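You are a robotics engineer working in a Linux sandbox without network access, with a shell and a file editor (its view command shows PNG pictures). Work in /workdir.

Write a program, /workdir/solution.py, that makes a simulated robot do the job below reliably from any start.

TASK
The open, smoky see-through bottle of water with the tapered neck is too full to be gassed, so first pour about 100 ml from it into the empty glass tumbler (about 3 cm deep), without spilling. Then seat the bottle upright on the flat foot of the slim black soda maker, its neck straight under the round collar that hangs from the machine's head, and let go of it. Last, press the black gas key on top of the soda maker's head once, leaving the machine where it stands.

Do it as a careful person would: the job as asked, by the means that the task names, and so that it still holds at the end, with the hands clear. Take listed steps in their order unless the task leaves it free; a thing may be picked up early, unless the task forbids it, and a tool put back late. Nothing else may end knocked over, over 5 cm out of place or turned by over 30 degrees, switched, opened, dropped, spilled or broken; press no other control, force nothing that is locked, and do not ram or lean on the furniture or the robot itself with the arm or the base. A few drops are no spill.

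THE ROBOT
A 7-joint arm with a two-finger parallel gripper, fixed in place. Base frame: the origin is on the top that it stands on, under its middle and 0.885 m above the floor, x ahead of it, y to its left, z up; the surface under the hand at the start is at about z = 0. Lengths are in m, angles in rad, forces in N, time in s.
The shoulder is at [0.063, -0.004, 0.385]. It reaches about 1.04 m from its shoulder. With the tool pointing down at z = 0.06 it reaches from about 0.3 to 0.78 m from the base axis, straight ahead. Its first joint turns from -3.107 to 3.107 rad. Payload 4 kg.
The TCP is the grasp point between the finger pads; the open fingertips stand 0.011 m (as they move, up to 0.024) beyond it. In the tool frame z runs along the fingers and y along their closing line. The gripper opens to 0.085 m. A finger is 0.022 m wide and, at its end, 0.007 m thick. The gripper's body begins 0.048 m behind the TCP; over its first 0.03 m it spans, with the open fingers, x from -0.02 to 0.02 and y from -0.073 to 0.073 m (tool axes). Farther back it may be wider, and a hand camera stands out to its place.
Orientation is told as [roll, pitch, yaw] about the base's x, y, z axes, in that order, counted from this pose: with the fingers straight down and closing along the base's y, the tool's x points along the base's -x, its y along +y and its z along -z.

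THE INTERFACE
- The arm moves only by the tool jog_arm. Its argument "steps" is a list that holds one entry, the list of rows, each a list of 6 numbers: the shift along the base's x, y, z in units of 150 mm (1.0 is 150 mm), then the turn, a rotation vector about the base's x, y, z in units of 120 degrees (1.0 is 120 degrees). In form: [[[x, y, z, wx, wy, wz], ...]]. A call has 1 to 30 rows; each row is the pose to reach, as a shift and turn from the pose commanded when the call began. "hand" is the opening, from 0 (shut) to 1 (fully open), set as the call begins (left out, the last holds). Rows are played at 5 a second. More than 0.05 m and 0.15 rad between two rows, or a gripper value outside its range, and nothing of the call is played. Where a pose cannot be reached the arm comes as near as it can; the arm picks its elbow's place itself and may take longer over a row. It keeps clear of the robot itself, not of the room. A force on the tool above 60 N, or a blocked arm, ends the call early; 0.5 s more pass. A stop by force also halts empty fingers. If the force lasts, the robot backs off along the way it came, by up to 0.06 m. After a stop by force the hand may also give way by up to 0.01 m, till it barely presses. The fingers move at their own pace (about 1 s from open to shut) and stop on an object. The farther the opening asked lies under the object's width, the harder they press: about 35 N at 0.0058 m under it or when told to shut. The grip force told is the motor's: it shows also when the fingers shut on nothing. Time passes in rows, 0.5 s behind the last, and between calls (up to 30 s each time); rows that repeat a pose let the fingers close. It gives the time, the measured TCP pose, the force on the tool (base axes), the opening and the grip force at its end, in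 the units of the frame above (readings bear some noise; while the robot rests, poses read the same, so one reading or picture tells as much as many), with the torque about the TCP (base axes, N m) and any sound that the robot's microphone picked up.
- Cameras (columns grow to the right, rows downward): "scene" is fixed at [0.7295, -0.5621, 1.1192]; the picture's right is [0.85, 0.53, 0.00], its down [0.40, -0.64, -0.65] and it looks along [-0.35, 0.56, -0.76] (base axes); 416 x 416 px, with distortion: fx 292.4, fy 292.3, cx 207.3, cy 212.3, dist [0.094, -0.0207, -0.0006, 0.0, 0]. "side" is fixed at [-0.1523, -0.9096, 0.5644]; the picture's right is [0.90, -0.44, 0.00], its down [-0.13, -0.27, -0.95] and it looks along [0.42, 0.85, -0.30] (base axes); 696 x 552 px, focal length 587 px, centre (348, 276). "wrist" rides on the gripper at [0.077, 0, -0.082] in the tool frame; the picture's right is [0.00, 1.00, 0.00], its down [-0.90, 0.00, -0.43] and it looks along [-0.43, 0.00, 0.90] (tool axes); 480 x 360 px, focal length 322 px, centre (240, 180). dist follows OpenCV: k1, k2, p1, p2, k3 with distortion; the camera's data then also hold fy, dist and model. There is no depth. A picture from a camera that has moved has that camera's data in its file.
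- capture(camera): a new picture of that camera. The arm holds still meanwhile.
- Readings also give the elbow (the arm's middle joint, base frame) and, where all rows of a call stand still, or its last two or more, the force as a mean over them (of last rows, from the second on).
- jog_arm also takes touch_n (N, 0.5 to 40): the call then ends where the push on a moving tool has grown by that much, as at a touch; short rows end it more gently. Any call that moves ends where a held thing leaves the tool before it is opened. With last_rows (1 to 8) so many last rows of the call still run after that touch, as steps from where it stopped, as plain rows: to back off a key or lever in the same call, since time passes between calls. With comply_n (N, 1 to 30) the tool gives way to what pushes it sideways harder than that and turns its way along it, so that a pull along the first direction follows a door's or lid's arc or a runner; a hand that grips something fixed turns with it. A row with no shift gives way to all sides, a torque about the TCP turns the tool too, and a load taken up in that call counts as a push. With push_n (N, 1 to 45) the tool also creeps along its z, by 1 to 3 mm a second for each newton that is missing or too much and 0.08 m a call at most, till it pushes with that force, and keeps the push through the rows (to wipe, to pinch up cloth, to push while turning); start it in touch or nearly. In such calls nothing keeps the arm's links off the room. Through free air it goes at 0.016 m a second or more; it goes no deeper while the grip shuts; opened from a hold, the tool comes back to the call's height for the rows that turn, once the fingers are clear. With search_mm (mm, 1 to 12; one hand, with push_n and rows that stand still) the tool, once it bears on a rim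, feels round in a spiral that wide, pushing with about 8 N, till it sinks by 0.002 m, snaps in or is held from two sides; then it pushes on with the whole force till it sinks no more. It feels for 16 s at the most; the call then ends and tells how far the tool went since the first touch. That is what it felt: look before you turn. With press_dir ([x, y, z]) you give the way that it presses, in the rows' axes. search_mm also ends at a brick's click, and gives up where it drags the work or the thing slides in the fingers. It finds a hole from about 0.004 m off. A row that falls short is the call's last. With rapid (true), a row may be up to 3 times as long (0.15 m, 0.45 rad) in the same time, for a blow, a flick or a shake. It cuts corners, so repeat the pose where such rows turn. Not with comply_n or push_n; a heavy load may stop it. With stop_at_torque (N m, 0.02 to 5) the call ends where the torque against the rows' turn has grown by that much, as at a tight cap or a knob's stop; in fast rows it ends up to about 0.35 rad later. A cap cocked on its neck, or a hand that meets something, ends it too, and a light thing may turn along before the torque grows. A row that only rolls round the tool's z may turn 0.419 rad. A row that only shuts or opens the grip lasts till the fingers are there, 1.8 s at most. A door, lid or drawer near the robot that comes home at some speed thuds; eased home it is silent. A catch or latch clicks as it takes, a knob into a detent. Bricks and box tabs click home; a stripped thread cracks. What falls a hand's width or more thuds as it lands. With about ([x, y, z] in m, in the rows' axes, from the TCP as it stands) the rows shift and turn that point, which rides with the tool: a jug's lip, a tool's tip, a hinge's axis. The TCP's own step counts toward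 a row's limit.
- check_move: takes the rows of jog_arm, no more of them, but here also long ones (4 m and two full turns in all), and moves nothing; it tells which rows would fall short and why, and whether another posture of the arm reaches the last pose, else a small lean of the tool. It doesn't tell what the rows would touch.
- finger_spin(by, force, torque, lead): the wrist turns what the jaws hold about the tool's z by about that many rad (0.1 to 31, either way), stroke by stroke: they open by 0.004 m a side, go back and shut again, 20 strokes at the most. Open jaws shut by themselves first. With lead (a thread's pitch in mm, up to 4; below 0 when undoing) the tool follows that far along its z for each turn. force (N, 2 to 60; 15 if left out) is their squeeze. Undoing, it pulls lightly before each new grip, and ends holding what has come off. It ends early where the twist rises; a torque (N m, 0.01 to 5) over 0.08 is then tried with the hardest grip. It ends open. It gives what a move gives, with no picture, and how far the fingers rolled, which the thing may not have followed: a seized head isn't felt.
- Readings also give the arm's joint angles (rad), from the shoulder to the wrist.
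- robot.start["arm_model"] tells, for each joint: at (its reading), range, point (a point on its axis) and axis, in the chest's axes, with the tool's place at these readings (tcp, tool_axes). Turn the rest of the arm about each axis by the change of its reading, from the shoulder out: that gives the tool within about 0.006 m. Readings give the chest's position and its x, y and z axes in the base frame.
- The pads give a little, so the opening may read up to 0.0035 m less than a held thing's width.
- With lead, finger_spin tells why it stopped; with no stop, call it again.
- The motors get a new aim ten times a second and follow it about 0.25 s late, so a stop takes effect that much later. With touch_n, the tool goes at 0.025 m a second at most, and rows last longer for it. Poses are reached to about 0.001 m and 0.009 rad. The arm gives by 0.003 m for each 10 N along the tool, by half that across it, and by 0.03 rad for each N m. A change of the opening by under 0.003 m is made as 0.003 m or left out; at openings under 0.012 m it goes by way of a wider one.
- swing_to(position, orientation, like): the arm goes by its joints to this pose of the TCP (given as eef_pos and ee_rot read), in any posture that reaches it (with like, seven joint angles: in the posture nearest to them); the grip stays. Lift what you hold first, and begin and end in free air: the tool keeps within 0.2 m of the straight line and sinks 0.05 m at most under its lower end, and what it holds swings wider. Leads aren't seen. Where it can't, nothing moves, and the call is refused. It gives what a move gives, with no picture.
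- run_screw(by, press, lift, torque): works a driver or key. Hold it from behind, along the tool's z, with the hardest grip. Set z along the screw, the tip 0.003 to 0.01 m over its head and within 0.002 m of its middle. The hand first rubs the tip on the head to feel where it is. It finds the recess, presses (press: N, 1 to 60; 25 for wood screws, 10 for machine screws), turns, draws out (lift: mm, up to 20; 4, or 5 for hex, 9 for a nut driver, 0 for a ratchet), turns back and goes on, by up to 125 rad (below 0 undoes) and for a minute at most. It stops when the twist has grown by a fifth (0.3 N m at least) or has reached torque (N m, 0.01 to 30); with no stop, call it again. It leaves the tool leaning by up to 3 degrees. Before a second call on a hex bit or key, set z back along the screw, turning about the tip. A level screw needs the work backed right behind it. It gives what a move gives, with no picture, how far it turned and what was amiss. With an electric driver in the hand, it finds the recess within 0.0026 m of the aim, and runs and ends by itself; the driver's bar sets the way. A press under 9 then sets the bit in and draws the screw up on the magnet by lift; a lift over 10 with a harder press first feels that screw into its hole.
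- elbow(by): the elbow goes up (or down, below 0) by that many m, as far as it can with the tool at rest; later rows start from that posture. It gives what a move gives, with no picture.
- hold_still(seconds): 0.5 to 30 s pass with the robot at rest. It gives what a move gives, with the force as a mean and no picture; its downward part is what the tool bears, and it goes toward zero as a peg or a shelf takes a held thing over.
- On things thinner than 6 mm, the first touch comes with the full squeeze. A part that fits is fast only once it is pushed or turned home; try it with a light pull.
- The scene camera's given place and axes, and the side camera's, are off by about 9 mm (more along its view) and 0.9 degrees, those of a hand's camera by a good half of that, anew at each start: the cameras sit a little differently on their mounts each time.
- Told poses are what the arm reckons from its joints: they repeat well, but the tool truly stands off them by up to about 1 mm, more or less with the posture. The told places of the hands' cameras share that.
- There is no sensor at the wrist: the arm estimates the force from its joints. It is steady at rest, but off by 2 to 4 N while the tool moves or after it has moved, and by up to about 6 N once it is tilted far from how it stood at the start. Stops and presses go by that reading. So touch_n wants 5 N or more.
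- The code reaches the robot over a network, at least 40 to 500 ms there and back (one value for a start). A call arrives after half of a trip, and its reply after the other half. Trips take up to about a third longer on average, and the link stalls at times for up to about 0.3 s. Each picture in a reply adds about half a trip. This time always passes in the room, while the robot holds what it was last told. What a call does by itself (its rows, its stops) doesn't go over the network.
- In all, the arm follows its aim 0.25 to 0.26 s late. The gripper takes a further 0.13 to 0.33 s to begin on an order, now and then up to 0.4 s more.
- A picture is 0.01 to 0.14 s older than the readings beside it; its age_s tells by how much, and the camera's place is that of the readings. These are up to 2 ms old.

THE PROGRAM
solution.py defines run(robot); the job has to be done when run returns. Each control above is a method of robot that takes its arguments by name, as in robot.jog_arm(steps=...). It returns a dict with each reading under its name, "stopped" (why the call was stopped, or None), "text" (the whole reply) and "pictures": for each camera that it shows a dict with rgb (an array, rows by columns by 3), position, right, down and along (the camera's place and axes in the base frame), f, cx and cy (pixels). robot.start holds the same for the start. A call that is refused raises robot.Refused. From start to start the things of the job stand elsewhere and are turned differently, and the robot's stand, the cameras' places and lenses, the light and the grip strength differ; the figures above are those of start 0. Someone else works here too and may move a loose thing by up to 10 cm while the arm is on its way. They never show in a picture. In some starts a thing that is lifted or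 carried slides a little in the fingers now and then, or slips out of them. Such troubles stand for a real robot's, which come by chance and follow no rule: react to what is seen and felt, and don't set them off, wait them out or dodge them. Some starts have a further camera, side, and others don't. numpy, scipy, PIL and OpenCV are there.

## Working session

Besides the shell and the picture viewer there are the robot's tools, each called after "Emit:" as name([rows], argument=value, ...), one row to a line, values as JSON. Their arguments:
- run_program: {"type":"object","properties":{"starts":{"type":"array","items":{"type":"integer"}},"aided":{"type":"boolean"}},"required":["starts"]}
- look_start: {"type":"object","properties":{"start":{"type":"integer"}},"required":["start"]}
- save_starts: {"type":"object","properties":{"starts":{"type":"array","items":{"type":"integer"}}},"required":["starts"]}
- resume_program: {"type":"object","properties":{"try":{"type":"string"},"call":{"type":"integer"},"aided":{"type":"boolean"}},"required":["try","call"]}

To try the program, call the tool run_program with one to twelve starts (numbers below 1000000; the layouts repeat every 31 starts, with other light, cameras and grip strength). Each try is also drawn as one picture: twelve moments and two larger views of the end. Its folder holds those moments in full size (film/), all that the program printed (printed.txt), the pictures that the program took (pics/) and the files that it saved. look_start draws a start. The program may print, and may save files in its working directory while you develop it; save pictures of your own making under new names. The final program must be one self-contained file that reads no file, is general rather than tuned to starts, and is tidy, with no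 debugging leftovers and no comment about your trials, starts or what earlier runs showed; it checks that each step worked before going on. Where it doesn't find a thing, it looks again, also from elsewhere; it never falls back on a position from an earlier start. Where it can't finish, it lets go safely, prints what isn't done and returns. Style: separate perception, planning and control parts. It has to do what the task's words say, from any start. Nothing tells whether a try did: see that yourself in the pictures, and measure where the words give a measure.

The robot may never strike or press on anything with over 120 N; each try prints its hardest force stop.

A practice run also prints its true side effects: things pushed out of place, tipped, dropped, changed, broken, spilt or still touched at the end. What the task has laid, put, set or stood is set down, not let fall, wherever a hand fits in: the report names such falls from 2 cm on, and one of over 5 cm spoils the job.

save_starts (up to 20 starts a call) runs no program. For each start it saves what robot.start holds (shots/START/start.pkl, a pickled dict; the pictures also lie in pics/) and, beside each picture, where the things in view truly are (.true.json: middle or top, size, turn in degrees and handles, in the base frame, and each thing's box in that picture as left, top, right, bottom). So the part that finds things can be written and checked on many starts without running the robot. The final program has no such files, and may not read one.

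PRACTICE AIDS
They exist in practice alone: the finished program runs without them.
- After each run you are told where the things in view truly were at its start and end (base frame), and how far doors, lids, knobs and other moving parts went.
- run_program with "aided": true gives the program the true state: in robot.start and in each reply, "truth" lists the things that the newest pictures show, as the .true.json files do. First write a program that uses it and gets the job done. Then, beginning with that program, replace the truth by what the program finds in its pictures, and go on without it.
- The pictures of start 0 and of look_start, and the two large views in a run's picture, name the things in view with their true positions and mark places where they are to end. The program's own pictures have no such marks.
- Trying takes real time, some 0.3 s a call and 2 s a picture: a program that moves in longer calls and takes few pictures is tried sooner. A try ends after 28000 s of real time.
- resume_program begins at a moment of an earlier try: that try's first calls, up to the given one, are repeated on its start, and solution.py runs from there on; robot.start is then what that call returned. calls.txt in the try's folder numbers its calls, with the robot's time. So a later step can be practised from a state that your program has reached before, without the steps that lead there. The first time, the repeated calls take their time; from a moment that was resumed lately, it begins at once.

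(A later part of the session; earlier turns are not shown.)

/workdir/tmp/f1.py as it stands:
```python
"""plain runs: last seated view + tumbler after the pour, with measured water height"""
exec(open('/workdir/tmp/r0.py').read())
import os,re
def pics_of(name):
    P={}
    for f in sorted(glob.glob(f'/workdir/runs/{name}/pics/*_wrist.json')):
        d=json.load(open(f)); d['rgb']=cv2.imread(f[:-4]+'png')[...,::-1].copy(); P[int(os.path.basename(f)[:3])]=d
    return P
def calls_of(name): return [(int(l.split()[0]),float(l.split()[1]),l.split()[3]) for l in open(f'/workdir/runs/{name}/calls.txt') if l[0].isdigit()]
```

View /workdir/tmp/v.png

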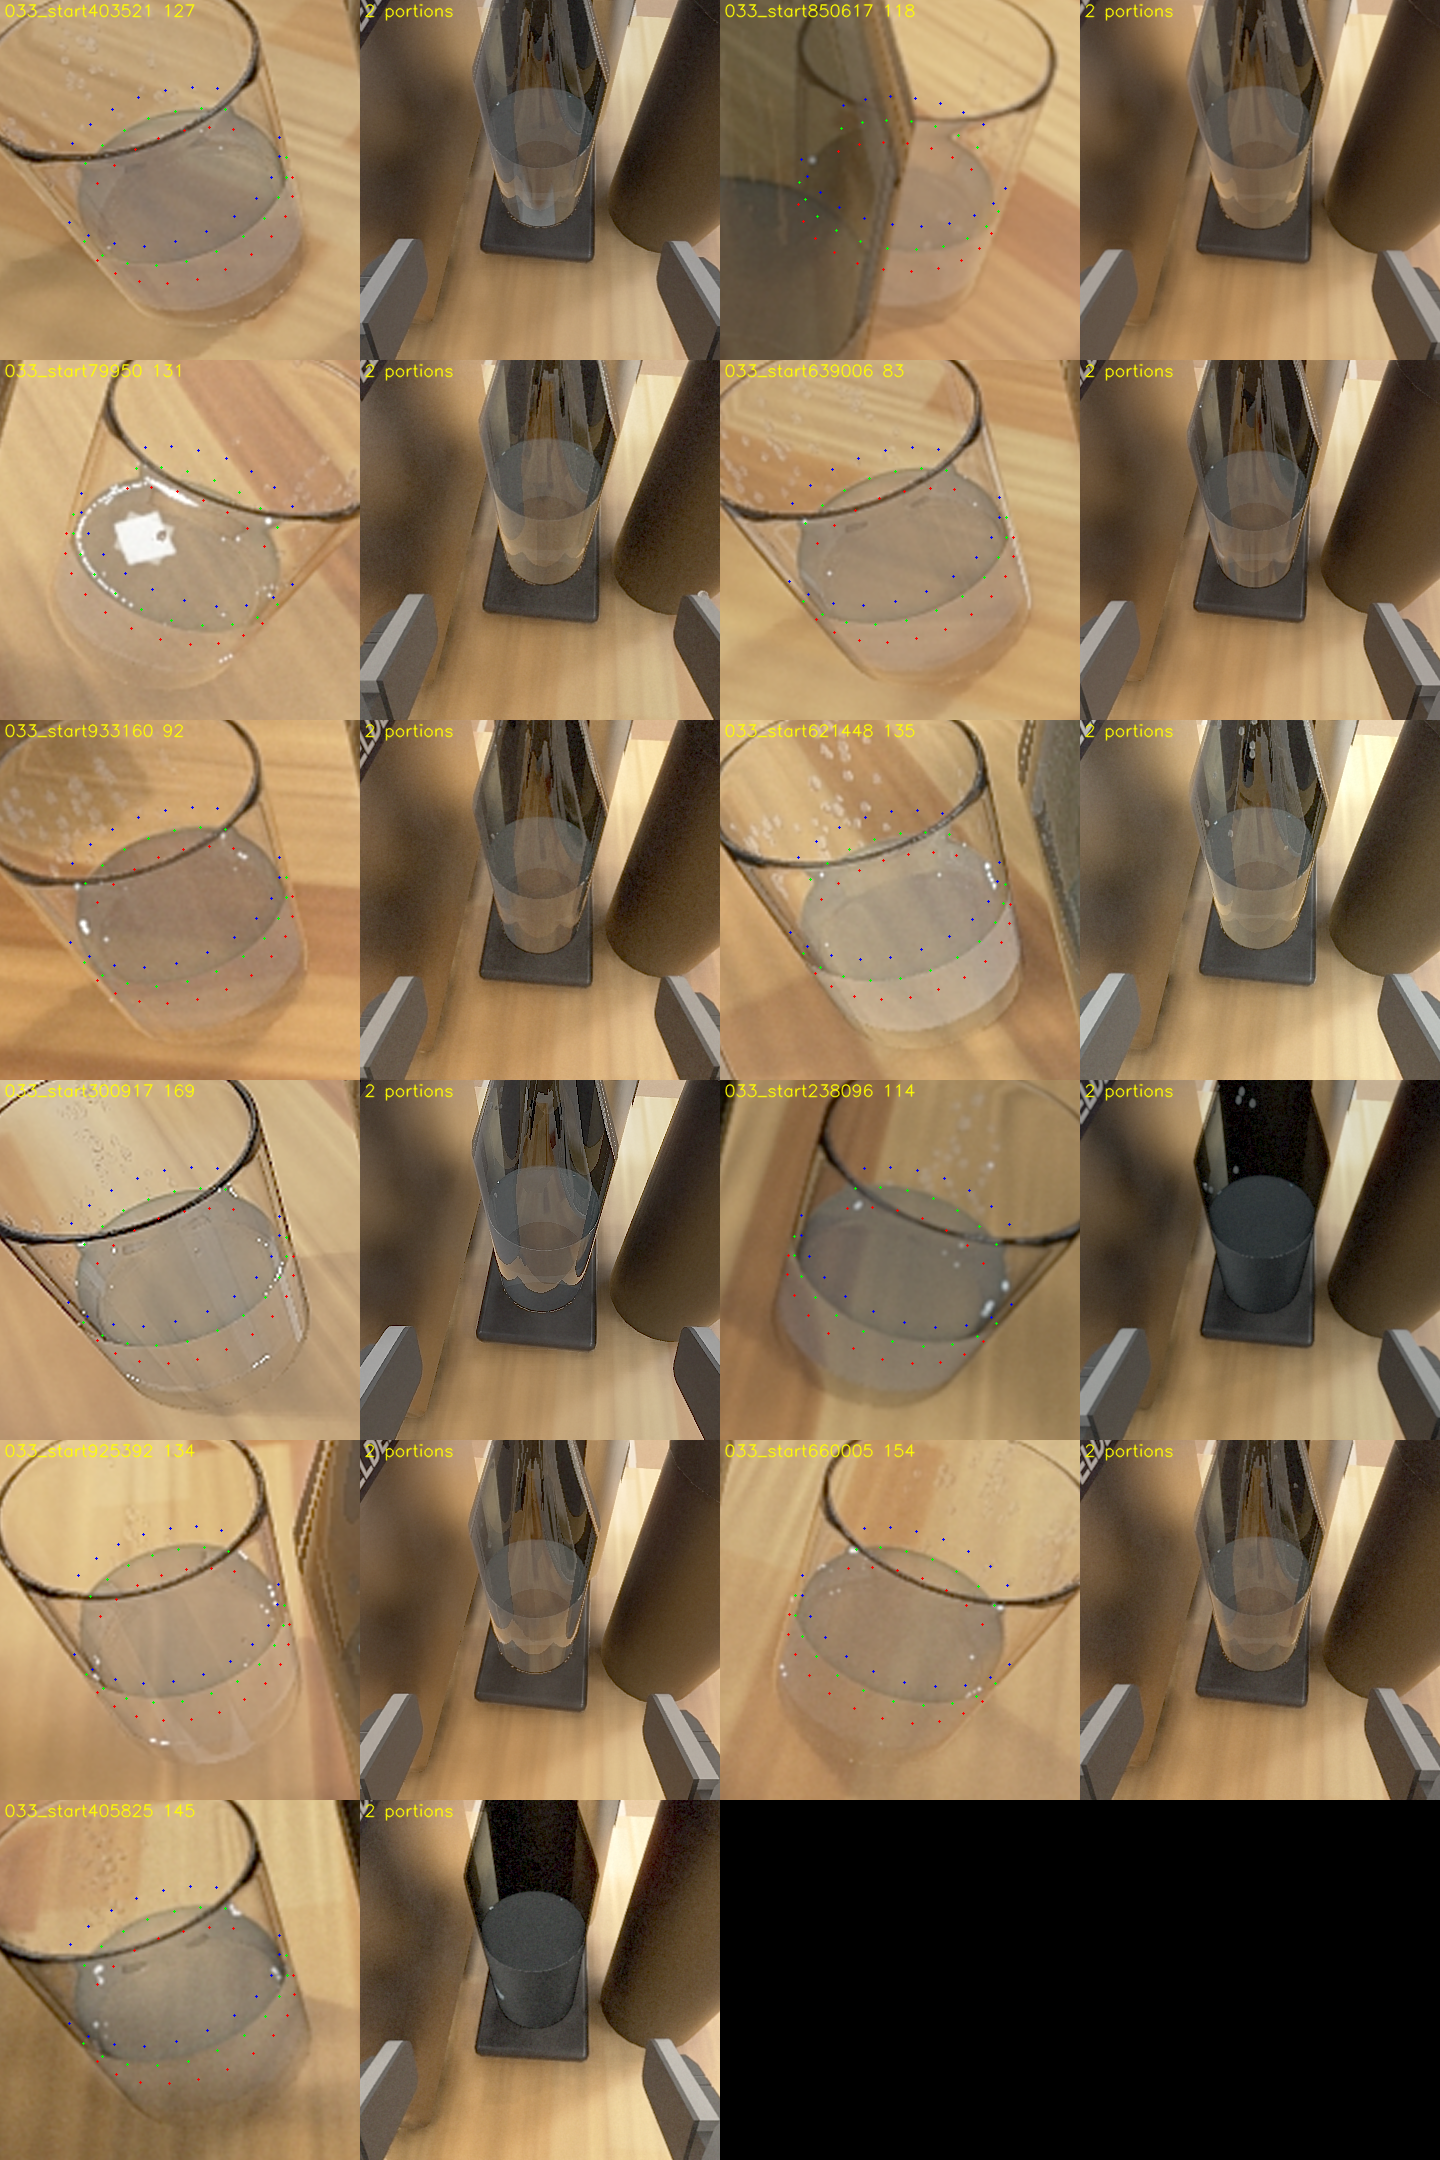

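```bash
cd /workdir && cat tmp/f3.py; ls runs/033_start79950; cat runs/033_start79950/printed.txt; wc solution.py
```

```text
"""plain runs NAME:x,y (true tumbler): tumbler after the last pour with rings at z = 10/40/50 mm, and the last seated view"""
exec(open('/workdir/tmp/f1.py').read())
ims=[]
for arg in sys.argv[1:]:
    name,xy=arg.split(':'); c=np.array([*eval(xy),0.046]); P=pics_of(name); C=calls_of(name)
    caps=[n for n,_,k in C if k=='capture']; ids=[n for n in P if n][:len(caps)]; holds=[n for n,_,k in C if k=='hold_still']
    mount=calibrate_mount([P[n] for n in ids[:6]]); best=None
    for cn,n in zip(caps,ids):
        if cn<holds[-1]: continue
        v=View(P[n]).set_mount(mount); place,share=fit_outline([v],tumbler_outline,c[:2],line=True,reaches=(5,3,2))
        ring=circle_outline(c[None,:2],v.eye,0.037,0.04,np.arange(0,360,15))[0][0]; sh=v.shows(ring).mean()
        bright=sample(v.grey,v.project(ring)).mean()/np.percentile(v.grey,85)
        s=2*sh+share*0.5+min(bright,0.8)*2-np.linalg.norm(v.eye-c)
        if best is None or s>best[0]: best=(s,n,place if share>0.6 and np.linalg.norm(place-c[:2])<0.005 else c[:2],v)
    _,n,place,v=best; c=np.r_[place,0.04]; uv=v.project(c); half=int(0.068*322/np.linalg.norm(v.eye-c)); k=180/half
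    im=np.clip(255*(P[n]['rgb']/255.)**0.6,0,255).astype(np.uint8)[...,::-1]
    M=np.array([[k,0,180-k*uv[0]],[0,k,180-k*uv[1]]]); im=cv2.warpAffine(im,M,(360,360),flags=cv2.INTER_CUBIC)
    for z,col in ((0.03,(0,0,255)),(0.04,(0,255,0)),(0.05,(255,0,0))):
        for q in v.project(circle_outline(c[None,:2],v.eye,0.036,z,np.r_[-75:76:15,135:226:15])[0][0]): cv2.circle(im,tuple(np.int32(np.rint(M@np.r_[q,1]))),1,col,-1)
    last=np.clip(255*(P[ids[-1]]['rgb']/255.)**0.55,0,255).astype(np.uint8)[:,60:420,::-1].copy()
    ims+=[label(im,f'{name} {n}'),label(last,f'{len(holds)} portions')]
    print(name,'portions',len(holds),repr(open(f'/workdir/runs/{name}/printed.txt').read()))
montage(ims,4)
calls.txt
film
film.png
pics
printed.txt
solution.py
 2016 11354 99097 solution.py
```

Emit:
run_program(starts=[112888,215254,455834,256084,260936,252563,197620,800215,487006,824204])

```text
start 112888: the program ran to its end; ended at 317 s after 151 calls; force stops 0; side effects: none; picture: runs/034_start112888/film.png
truly, at the start (base frame, m): soda bottle middle [0.441, 0.217, 0.111], turned -110.0 degrees; tumbler middle [0.231, 0.131, 0.046], turned -20.0 degrees; soda maker stand top [0.556, 0.54, 0.016], turned -45.0 degrees; soda maker gas key middle [0.574, 0.557, 0.34], slid to -0.0 (shut 0.0, open 0.004); ice maker lid middle [0.427, 0.684, 0.407], turned to -0.0 degrees (shut 0.0, open 100.0)
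truly, at the end (base frame, m): soda bottle middle [0.558, 0.54, 0.127], turned -168.0 degrees; tumbler middle [0.231, 0.131, 0.046], turned -20.0 degrees; soda maker gas key middle [0.574, 0.557, 0.34], slid to -0.0 (shut 0.0, open 0.004); ice maker lid middle [0.427, 0.684, 0.407], turned to -0.0 degrees (shut 0.0, open 100.0); soda maker bottle collar middle [0.557, 0.54, 0.269], slid to 0.0 (shut 0.0, open 0.03); coffee canister lid middle [0.638, 0.465, 0.21], turned 135.0 degrees; soda maker middle [0.591, 0.569, 0.19], turned -45.0 degrees
truly, parts that move: soda maker gas key slides from 0 (shut) to 4 (open) mm: -0 at the start, -0 to 4 on the way, -0 at the end; ice maker lid turns from 0 (shut) to 100 (open) degrees: -0 at the start, -0 to -0 on the way, -0 at the end; soda maker bottle collar slides from 0 (shut) to 30 (open) mm: 0 at the start, 0 to 0 on the way, 0 at the end; ice maker ice key slides from 0 (shut) to 4 (open) mm: -0 at the start, -0 to -0 on the way, -0 at the end

start 215254: the program ran to its end; ended at 467 s after 211 calls; force stops 0; side effects: none; picture: runs/034_start215254/film.png
truly, at the start (base frame, m): soda bottle middle [0.536, -0.261, 0.111], turned 165.0 degrees; tumbler middle [0.004, -0.403, 0.046], turned -28.0 degrees; soda maker stand top [0.675, -0.262, 0.016], turned -90.0 degrees; soda maker gas key middle [0.7, -0.262, 0.34], slid to -0.0 (shut 0.0, open 0.004)
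truly, at the end (base frame, m): soda bottle middle [0.675, -0.262, 0.127], turned 122.0 degrees; tumbler middle [0.004, -0.403, 0.046], turned -28.0 degrees; ice maker lid middle [0.685, -0.068, 0.407], turned to -0.0 degrees (shut 0.0, open 100.0); coffee canister lid middle [0.68, -0.372, 0.21], turned 90.0 degrees; soda maker middle [0.72, -0.265, 0.19], turned -90.0 degrees
truly, parts that move: soda maker gas key slides from 0 (shut) to 4 (open) mm: -0 at the start, -0 to 4 on the way, -0 at the end; ice maker lid turns from 0 (shut) to 100 (open) degrees: -0 at the start, -0 to -0 on the way, -0 at the end; coffee machine lid turns from 0 (shut) to 100 (open) degrees: -0 at the start, -0 to -0 on the way, -0 at the end; ice maker ice key slides from 0 (shut) to 4 (open) mm: -0 at the start, -0 to -0 on the way, -0 at the end; soda maker bottle collar slides from 0 (shut) to 30 (open) mm: 0 at the start, 0 to 0 on the way, 0 at the end

start 455834: the program ran to its end; ended at 353 s after 167 calls; force stops 0; side effects: none; picture: runs/034_start455834/film.png
truly, at the start (base frame, m): soda bottle middle [0.559, 0.35, 0.111], turned 55.0 degrees; tumbler middle [0.24, 0.266, 0.046], turned 172.0 degrees; soda maker stand top [0.556, 0.54, 0.016], turned -45.0 degrees; soda maker gas key middle [0.574, 0.557, 0.34], slid to -0.0 (shut 0.0, open 0.004)
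truly, at the end (base frame, m): soda bottle middle [0.557, 0.54, 0.127], turned 37.0 degrees; tumbler middle [0.24, 0.266, 0.046], turned 172.0 degrees; ice maker lid middle [0.427, 0.684, 0.407], turned to -0.0 degrees (shut 0.0, open 100.0); soda maker bottle collar middle [0.557, 0.54, 0.269], slid to 0.0 (shut 0.0, open 0.03); coffee canister lid middle [0.638, 0.465, 0.21], turned 135.0 degrees; soda maker middle [0.591, 0.569, 0.19], turned -45.0 degrees; ice maker ice key middle [0.244, 0.795, 0.416], slid to -0.0 (shut 0.0, open 0.004)
truly, parts that move: soda maker gas key slides from 0 (shut) to 4 (open) mm: -0 at the start, -0 to 4 on the way, -0 at the end; ice maker lid turns from 0 (shut) to 100 (open) degrees: -0 at the start, -0 to -0 on the way, -0 at the end; ice maker ice key slides from 0 (shut) to 4 (open) mm: -0 at the start, -0 to -0 on the way, -0 at the end; soda maker bottle collar slides from 0 (shut) to 30 (open) mm: 0 at the start, 0 to 0 on the way, 0 at the end

start 256084: the program ran to its end; ended at 412 s after 185 calls; force stops 0; side effects: none; picture: runs/034_start256084/film.png
truly, at the start (base frame, m): soda bottle middle [0.279, -0.389, 0.111], turned -84.0 degrees; tumbler middle [0.054, -0.222, 0.046], turned 32.0 degrees; soda maker stand top [0.61, -0.556, 0.016], turned -135.0 degrees; soda maker gas key middle [0.628, -0.574, 0.34], slid to -0.0 (shut 0.0, open 0.004); ice maker lid middle [0.754, -0.427, 0.407], turned to -0.0 degrees (shut 0.0, open 100.0)
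truly, at the end (base frame, m): tumbler middle [0.054, -0.222, 0.046], turned 32.0 degrees; ice maker lid middle [0.754, -0.427, 0.407], turned to -0.0 degrees (shut 0.0, open 100.0); coffee canister lid middle [0.536, -0.638, 0.21], turned 45.0 degrees; soda maker middle [0.64, -0.591, 0.19], turned -135.0 degrees; ice maker ice key middle [0.866, -0.244, 0.416], slid to -0.0 (shut 0.0, open 0.004)
truly, parts that move: soda maker gas key slides from 0 (shut) to 4 (open) mm: -0 at the start, -0 to 4 on the way, -0 at the end; ice maker lid turns from 0 (shut) to 100 (open) degrees: -0 at the start, -0 to -0 on the way, -0 at the end; coffee machine lid turns from 0 (shut) to 100 (open) degrees: -0 at the start, -0 to -0 on the way, -0 at the end; soda maker bottle collar slides from 0 (shut) to 30 (open) mm: 0 at the start, 0 to 0 on the way, 0 at the end; ice maker ice key slides from 0 (shut) to 4 (open) mm: -0 at the start, -0 to -0 on the way, -0 at the end

start 260936: the program ran to its end; ended at 302 s after 152 calls; force stops 0; side effects: none; picture: runs/034_start260936/film.png
truly, at the start (base frame, m): soda bottle middle [0.51, 0.037, 0.111], turned -93.0 degrees; tumbler middle [0.181, 0.257, 0.046], turned -143.0 degrees; soda maker stand top [0.775, 0.038, 0.016], turned -90.0 degrees; soda maker gas key middle [0.8, 0.038, 0.34], slid to -0.0 (shut 0.0, open 0.004)
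truly, at the end (base frame, m): soda bottle middle [0.775, 0.04, 0.127], turned -163.0 degrees; tumbler middle [0.181, 0.257, 0.046], turned -143.0 degrees; ice maker lid middle [0.785, 0.232, 0.407], turned to -0.0 degrees (shut 0.0, open 100.0); coffee canister lid middle [0.78, -0.072, 0.21], turned 90.0 degrees; soda maker middle [0.82, 0.035, 0.19], turned -90.0 degrees; ice maker ice key middle [0.735, 0.44, 0.416], slid to -0.0 (shut 0.0, open 0.004)
truly, parts that move: soda maker gas key slides from 0 (shut) to 4 (open) mm: -0 at the start, -0 to 4 on the way, -0 at the end; coffee machine lid turns from 0 (shut) to 100 (open) degrees: -0 at the start, -0 to -0 on the way, -0 at the end; ice maker ice key slides from 0 (shut) to 4 (open) mm: -0 at the start, -0 to -0 on the way, -0 at the end; ice maker lid turns from 0 (shut) to 100 (open) degrees: -0 at the start, -0 to -0 on the way, -0 at the end; soda maker bottle collar slides from 0 (shut) to 30 (open) mm: 0 at the start, 0 to 0 on the way, 0 at the end

start 252563: the program ran to its end; ended at 336 s after 159 calls; force stops 0; side effects: none; picture: runs/034_start252563/film.png
truly, at the start (base frame, m): soda bottle middle [0.374, 0.265, 0.111], turned -22.0 degrees; tumbler middle [0.029, 0.267, 0.046], turned 152.0 degrees; soda maker stand top [0.556, 0.61, 0.016], turned -45.0 degrees; soda maker gas key middle [0.574, 0.628, 0.34], slid to -0.0 (shut 0.0, open 0.004)
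truly, at the end (base frame, m): soda bottle middle [0.559, 0.611, 0.127], turned -81.0 degrees; tumbler middle [0.029, 0.267, 0.046], turned 152.0 degrees; soda maker stand top [0.557, 0.61, 0.016], turned -45.0 degrees; soda maker gas key middle [0.574, 0.628, 0.34], slid to -0.0 (shut 0.0, open 0.004); ice maker lid middle [0.427, 0.754, 0.407], turned to -0.0 degrees (shut 0.0, open 100.0); soda maker bottle collar middle [0.557, 0.61, 0.269], slid to 0.0 (shut 0.0, open 0.03); coffee canister lid middle [0.638, 0.536, 0.21], turned 135.0 degrees; soda maker middle [0.591, 0.64, 0.19], turned -45.0 degrees; ice maker ice key middle [0.244, 0.866, 0.416], slid to -0.0 (shut 0.0, open 0.004); coffee canister middle [0.638, 0.536, 0.1], turned 135.0 degrees
truly, parts that move: soda maker gas key slides from 0 (shut) to 4 (open) mm: -0 at the start, -0 to 4 on the way, -0 at the end; ice maker lid turns from 0 (shut) to 100 (open) degrees: -0 at the start, -0 to -0 on the way, -0 at the end; soda maker bottle collar slides from 0 (shut) to 30 (open) mm: 0 at the start, 0 to 0 on the way, 0 at the end; ice maker ice key slides from 0 (shut) to 4 (open) mm: -0 at the start, -0 to -0 on the way, -0 at the end; coffee machine lid turns from 0 (shut) to 100 (open) degrees: -0 at the start, -0 to -0 on the way, -0 at the end

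start 197620: the program ran to its end; ended at 434 s after 229 calls; force stops 0; side effects: none; picture: runs/034_start197620/film.png
truly, at the start (base frame, m): soda bottle middle [0.429, 0.281, 0.111], turned -45.0 degrees; tumbler middle [0.054, 0.366, 0.046], turned -14.0 degrees; soda maker stand top [0.556, 0.61, 0.016], turned -45.0 degrees; soda maker gas key middle [0.574, 0.628, 0.34], slid to -0.0 (shut 0.0, open 0.004)
truly, at the end (base frame, m): soda bottle middle [0.558, 0.613, 0.127], turned -79.0 degrees; tumbler middle [0.054, 0.366, 0.046], turned -14.0 degrees; ice maker lid middle [0.427, 0.754, 0.407], turned to -0.0 degrees (shut 0.0, open 100.0); coffee canister lid middle [0.638, 0.536, 0.21], turned 135.0 degrees; soda maker middle [0.591, 0.64, 0.19], turned -45.0 degrees; ice maker ice key middle [0.244, 0.866, 0.416], slid to -0.0 (shut 0.0, open 0.004)
truly, parts that move: soda maker gas key slides from 0 (shut) to 4 (open) mm: -0 at the start, -0 to 4 on the way, -0 at the end; ice maker lid turns from 0 (shut) to 100 (open) degrees: -0 at the start, -0 to -0 on the way, -0 at the end; soda maker bottle collar slides from 0 (shut) to 30 (open) mm: 0 at the start, 0 to 0 on the way, 0 at the end; ice maker ice key slides from 0 (shut) to 4 (open) mm: -0 at the start, -0 to -0 on the way, -0 at the end

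start 800215: the program ran to its end; ended at 275 s after 117 calls; force stops 0; side effects: none; picture: runs/034_start800215/film.png
truly, at the start (base frame, m): soda bottle middle [0.39, 0.267, 0.111], turned 129.0 degrees; tumbler middle [0.192, 0.194, 0.046], turned 152.0 degrees; soda maker stand top [0.592, 0.575, 0.016], turned -45.0 degrees; soda maker gas key middle [0.61, 0.593, 0.34], slid to -0.0 (shut 0.0, open 0.004)
truly, at the end (base frame, m): soda bottle middle [0.591, 0.576, 0.127], turned 63.0 degrees; tumbler middle [0.192, 0.194, 0.046], turned 152.0 degrees; soda maker stand top [0.592, 0.575, 0.016], turned -45.0 degrees; soda maker gas key middle [0.61, 0.593, 0.34], slid to -0.0 (shut 0.0, open 0.004); ice maker lid middle [0.462, 0.719, 0.407], turned to -0.0 degrees (shut 0.0, open 100.0); soda maker bottle collar middle [0.592, 0.575, 0.269], slid to 0.0 (shut 0.0, open 0.03); coffee canister lid middle [0.673, 0.501, 0.21], turned 135.0 degrees; soda maker middle [0.626, 0.604, 0.19], turned -45.0 degrees; ice maker ice key middle [0.279, 0.831, 0.416], slid to -0.0 (shut 0.0, open 0.004); coffee canister middle [0.673, 0.501, 0.1], turned 135.0 degrees
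truly, parts that move: soda maker gas key slides from 0 (shut) to 4 (open) mm: -0 at the start, -0 to 4 on the way, -0 at the end; ice maker lid turns from 0 (shut) to 100 (open) degrees: -0 at the start, -0 to -0 on the way, -0 at the end; ice maker ice key slides from 0 (shut) to 4 (open) mm: -0 at the start, -0 to -0 on the way, -0 at the end; soda maker bottle collar slides from 0 (shut) to 30 (open) mm: 0 at the start, 0 to 0 on the way, 0 at the end

start 487006: the program ran to its end; ended at 349 s after 170 calls; force stops 0; side effects: none; picture: runs/034_start487006/film.png
truly, at the start (base frame, m): soda bottle middle [0.01, -0.266, 0.111], turned -6.0 degrees; tumbler middle [0.274, -0.302, 0.046], turned 122.0 degrees; soda maker stand top [0.038, -0.775, 0.016], turned 180.0 degrees; soda maker gas key middle [0.038, -0.8, 0.34], slid to -0.0 (shut 0.0, open 0.004)
truly, at the end (base frame, m): soda bottle middle [0.039, -0.773, 0.127], turned -62.0 degrees; tumbler middle [0.274, -0.302, 0.046], turned 122.0 degrees; soda maker gas key middle [0.038, -0.8, 0.34], slid to -0.0 (shut 0.0, open 0.004); ice maker lid middle [0.232, -0.785, 0.407], turned to -0.0 degrees (shut 0.0, open 100.0); soda maker bottle collar middle [0.038, -0.775, 0.269], slid to 0.0 (shut 0.0, open 0.03); coffee canister lid middle [-0.072, -0.78, 0.21], turned 0.0 degrees; soda maker middle [0.034, -0.82, 0.19], turned 180.0 degrees; ice maker ice key middle [0.44, -0.735, 0.416], slid to -0.0 (shut 0.0, open 0.004)
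truly, parts that move: soda maker gas key slides from 0 (shut) to 4 (open) mm: -0 at the start, -0 to 4 on the way, -0 at the end; ice maker lid turns from 0 (shut) to 100 (open) degrees: -0 at the start, -0 to -0 on the way, -0 at the end; coffee machine lid turns from 0 (shut) to 100 (open) degrees: -0 at the start, -0 to -0 on the way, -0 at the end; ice maker ice key slides from 0 (shut) to 4 (open) mm: -0 at the start, -0 to -0 on the way, -0 at the end; soda maker bottle collar slides from 0 (shut) to 30 (open) mm: 0 at the start, 0 to 0 on the way, 0 at the end

start 824204: the program ran to its end; ended at 326 s after 168 calls; force stops 0; side effects: none; picture: runs/034_start824204/film.png
truly, at the start (base frame, m): soda bottle middle [0.148, 0.391, 0.111], turned 165.0 degrees; tumbler middle [0.206, 0.255, 0.046], turned 65.0 degrees; soda maker stand top [0.486, 0.54, 0.016], turned -45.0 degrees; soda maker gas key middle [0.503, 0.557, 0.34], slid to -0.0 (shut 0.0, open 0.004)
truly, at the end (base frame, m): soda bottle middle [0.485, 0.539, 0.127], turned 122.0 degrees; tumbler middle [0.206, 0.255, 0.046], turned 65.0 degrees; soda maker stand top [0.486, 0.54, 0.016], turned -45.0 degrees; soda maker gas key middle [0.503, 0.557, 0.34], slid to -0.0 (shut 0.0, open 0.004); ice maker lid middle [0.356, 0.684, 0.407], turned to -0.0 degrees (shut 0.0, open 100.0); soda maker bottle collar middle [0.486, 0.54, 0.269], slid to 0.0 (shut 0.0, open 0.03); coffee canister lid middle [0.567, 0.465, 0.21], turned 135.0 degrees; soda maker middle [0.52, 0.569, 0.19], turned -45.0 degrees; ice maker ice key middle [0.173, 0.795, 0.416], slid to -0.0 (shut 0.0, open 0.004)
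truly, parts that move: soda maker gas key slides from 0 (shut) to 4 (open) mm: -0 at the start, -0 to 4 on the way, -0 at the end; ice maker lid turns from 0 (shut) to 100 (open) degrees: -0 at the start, -0 to -0 on the way, -0 at the end; soda maker bottle collar slides from 0 (shut) to 30 (open) mm: 0 at the start, 0 to 0 on the way, 0 at the end; ice maker ice key slides from 0 (shut) to 4 (open) mm: -0 at the start, -0 to -0 on the way, -0 at the end
```

```bash
cd /workdir && python tmp/f5.py 034_start112888:.556,.54 034_start215254:.675,-.262 034_start455834:.556,.54 034_start256084:.61,-.556 034_start260936:.775,.038 034_start252563:.556,.61 034_start197620:.556,.61 034_start800215:.592,.575 034_start487006:.038,-.775 034_start824204:.486,.54 ; python tmp/f3.py 034_start112888:.231,.131 034_start215254:.004,-.403 034_start455834:.24,.266 034_start256084:.054,-.222 034_start260936:.181,.257 034_start252563:.029,.267 034_start197620:.054,.366 034_start800215:.192,.194 034_start487006:.274,-.302 034_start824204:.206,.255; python tmp/f4.py $(cd runs; ls -d 034_*)
```

```text
034_start112888 poured 96 ml S117.8 S117.6 S117.5 h116.9 h117.1 POUR h99.3 h98.9 h99.2 POUR h92.1 h92.2 S92.9 S92.8 F95.2 F95.4
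034_start215254 poured 85 ml S118.7 S118.2 S118.0 h117.5 h117.4 h117.0 POUR h103.7 h103.8 h103.5 POUR S95.7 S96.0 F98.7 F98.6
034_start455834 poured 96 ml S118.2 S118.1 S117.7 h116.7 h116.9 POUR h98.3 h98.3 h97.7 POUR h92.2 h92.5 S94.0 S93.6 F95.9 F95.2
034_start256084 poured 110 ml S117.8 S117.7 S118.3 h115.8 h115.5 h115.7 POUR h100.6 h100.0 h100.3 POUR h94.2 hNone SNone SNone F91.0 F90.7
034_start260936 poured 105 ml S118.5 S119.6 S119.0 h116.7 h117.2 POUR h101.3 h101.7 h101.4 POUR h91.8 h92.2 S93.3 S93.6 F93.3 F93.3
034_start252563 poured 88 ml S118.1 S119.8 S118.9 h117.1 h117.3 h117.1 POUR h101.4 h101.3 h101.6 POUR h95.2 h95.3 S96.4 S97.2 F97.6 F98.1
034_start197620 poured 92 ml S119.0 S116.5 S118.3 h116.5 h117.0 h116.8 POUR S108.2 h106.3 h106.1 h106.1 POUR h98.5 h98.9 h98.6 POUR S101.0 h99.2 h99.5 h99.2 POUR h93.0 h93.0 S95.4 S95.5 F95.8 F95.8
034_start800215 poured 99 ml S117.9 h116.5 h116.9 h117.2 POUR h97.5 h97.2 h97.2 POUR h92.2 h92.2 S93.5 S93.5 F93.6 F93.7
034_start487006 poured 100 ml S117.6 S117.6 h116.4 h116.8 h116.4 POUR h100.6 h100.3 h100.3 POUR h91.9 h91.5 S91.7 S91.6 F94.4 F95.2
034_start824204 poured 100 ml S118.1 S118.2 S118.1 h117.3 h116.6 h116.9 POUR h100.2 h100.3 h100.1 POUR h91.4 h91.3 S93.7 S93.1 F94.9 F93.5
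034_start112888 portions 2 ''
034_start215254 portions 2 ''
034_start455834 portions 2 ''
034_start256084 portions 2 ''
034_start260936 portions 2 ''
034_start252563 portions 2 ''
034_start197620 portions 4 ''
034_start800215 portions 2 ''
034_start487006 portions 2 ''
034_start824204 portions 2 ''
034_start112888 . . . | . . . . . . . . . . . . . . . . | . . . . . . . . . . . . . . |
034_start197620 . . . . . . . . . | . . . . | . . . . . . . . . 118t:0/-4 121:0/-5 . | . . . . . . . . . . . . 166t:-1/-4 . . . | . . . . . . . . . | . . . 236:-4/-0 238:-4/-2 240:-4/-1 243:-4/-1 245:-4/-1 247:-4/0 249:-5/-2 251:-5/-1 253:-5/-1 |
034_start215254 . . . . . . . . . . . . . | . . . . 117t:-6/-4 | . . . . . . . . . . . . 161t:-1/-4 164:-1/-5 167:-1/-4 168:-1/-4 | . . . . . . . . . . . . . . . . . . . . |
034_start252563 . . . . . . . . . . | . . . . . . . . . . . . . . . | . . . . . . . . . . . . . |
034_start256084 . . . . | . . . . . | . . . . . . . . . . . . . . . . . . . | . . . 185:-6/-3 187:-6/-3 189:-6/-3 191:-5/-2 193:-5/-2 196:-6/-3 198:-5/-2 200:-6/-1 202:-5/-0 204:-6/-1 |
034_start260936 . . . . . . . | . . . . . . . . . . . . . . . | . . . . . . . . . . . . |
034_start455834 . . . . | . . | . . . . . . . . . . . . . . . . . . . | . . . . . . . . . . . . . |
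034_start487006 . . . . . | . . . . . . . . . . . . . . . . | . . . . . . . . . . . |
034_start800215 . . . . . . . . . . . . . . . . | . . . . . . . . . . . . |
034_start824204 40:-15/0 43:-15/-1 45:-15/-0 48:-15/1 50:-15/-1 53:-15/-1 55:-15/0 | . . | . . . . . . . . . . . . . . . . . . | . . . . . . . . . . . . |
```

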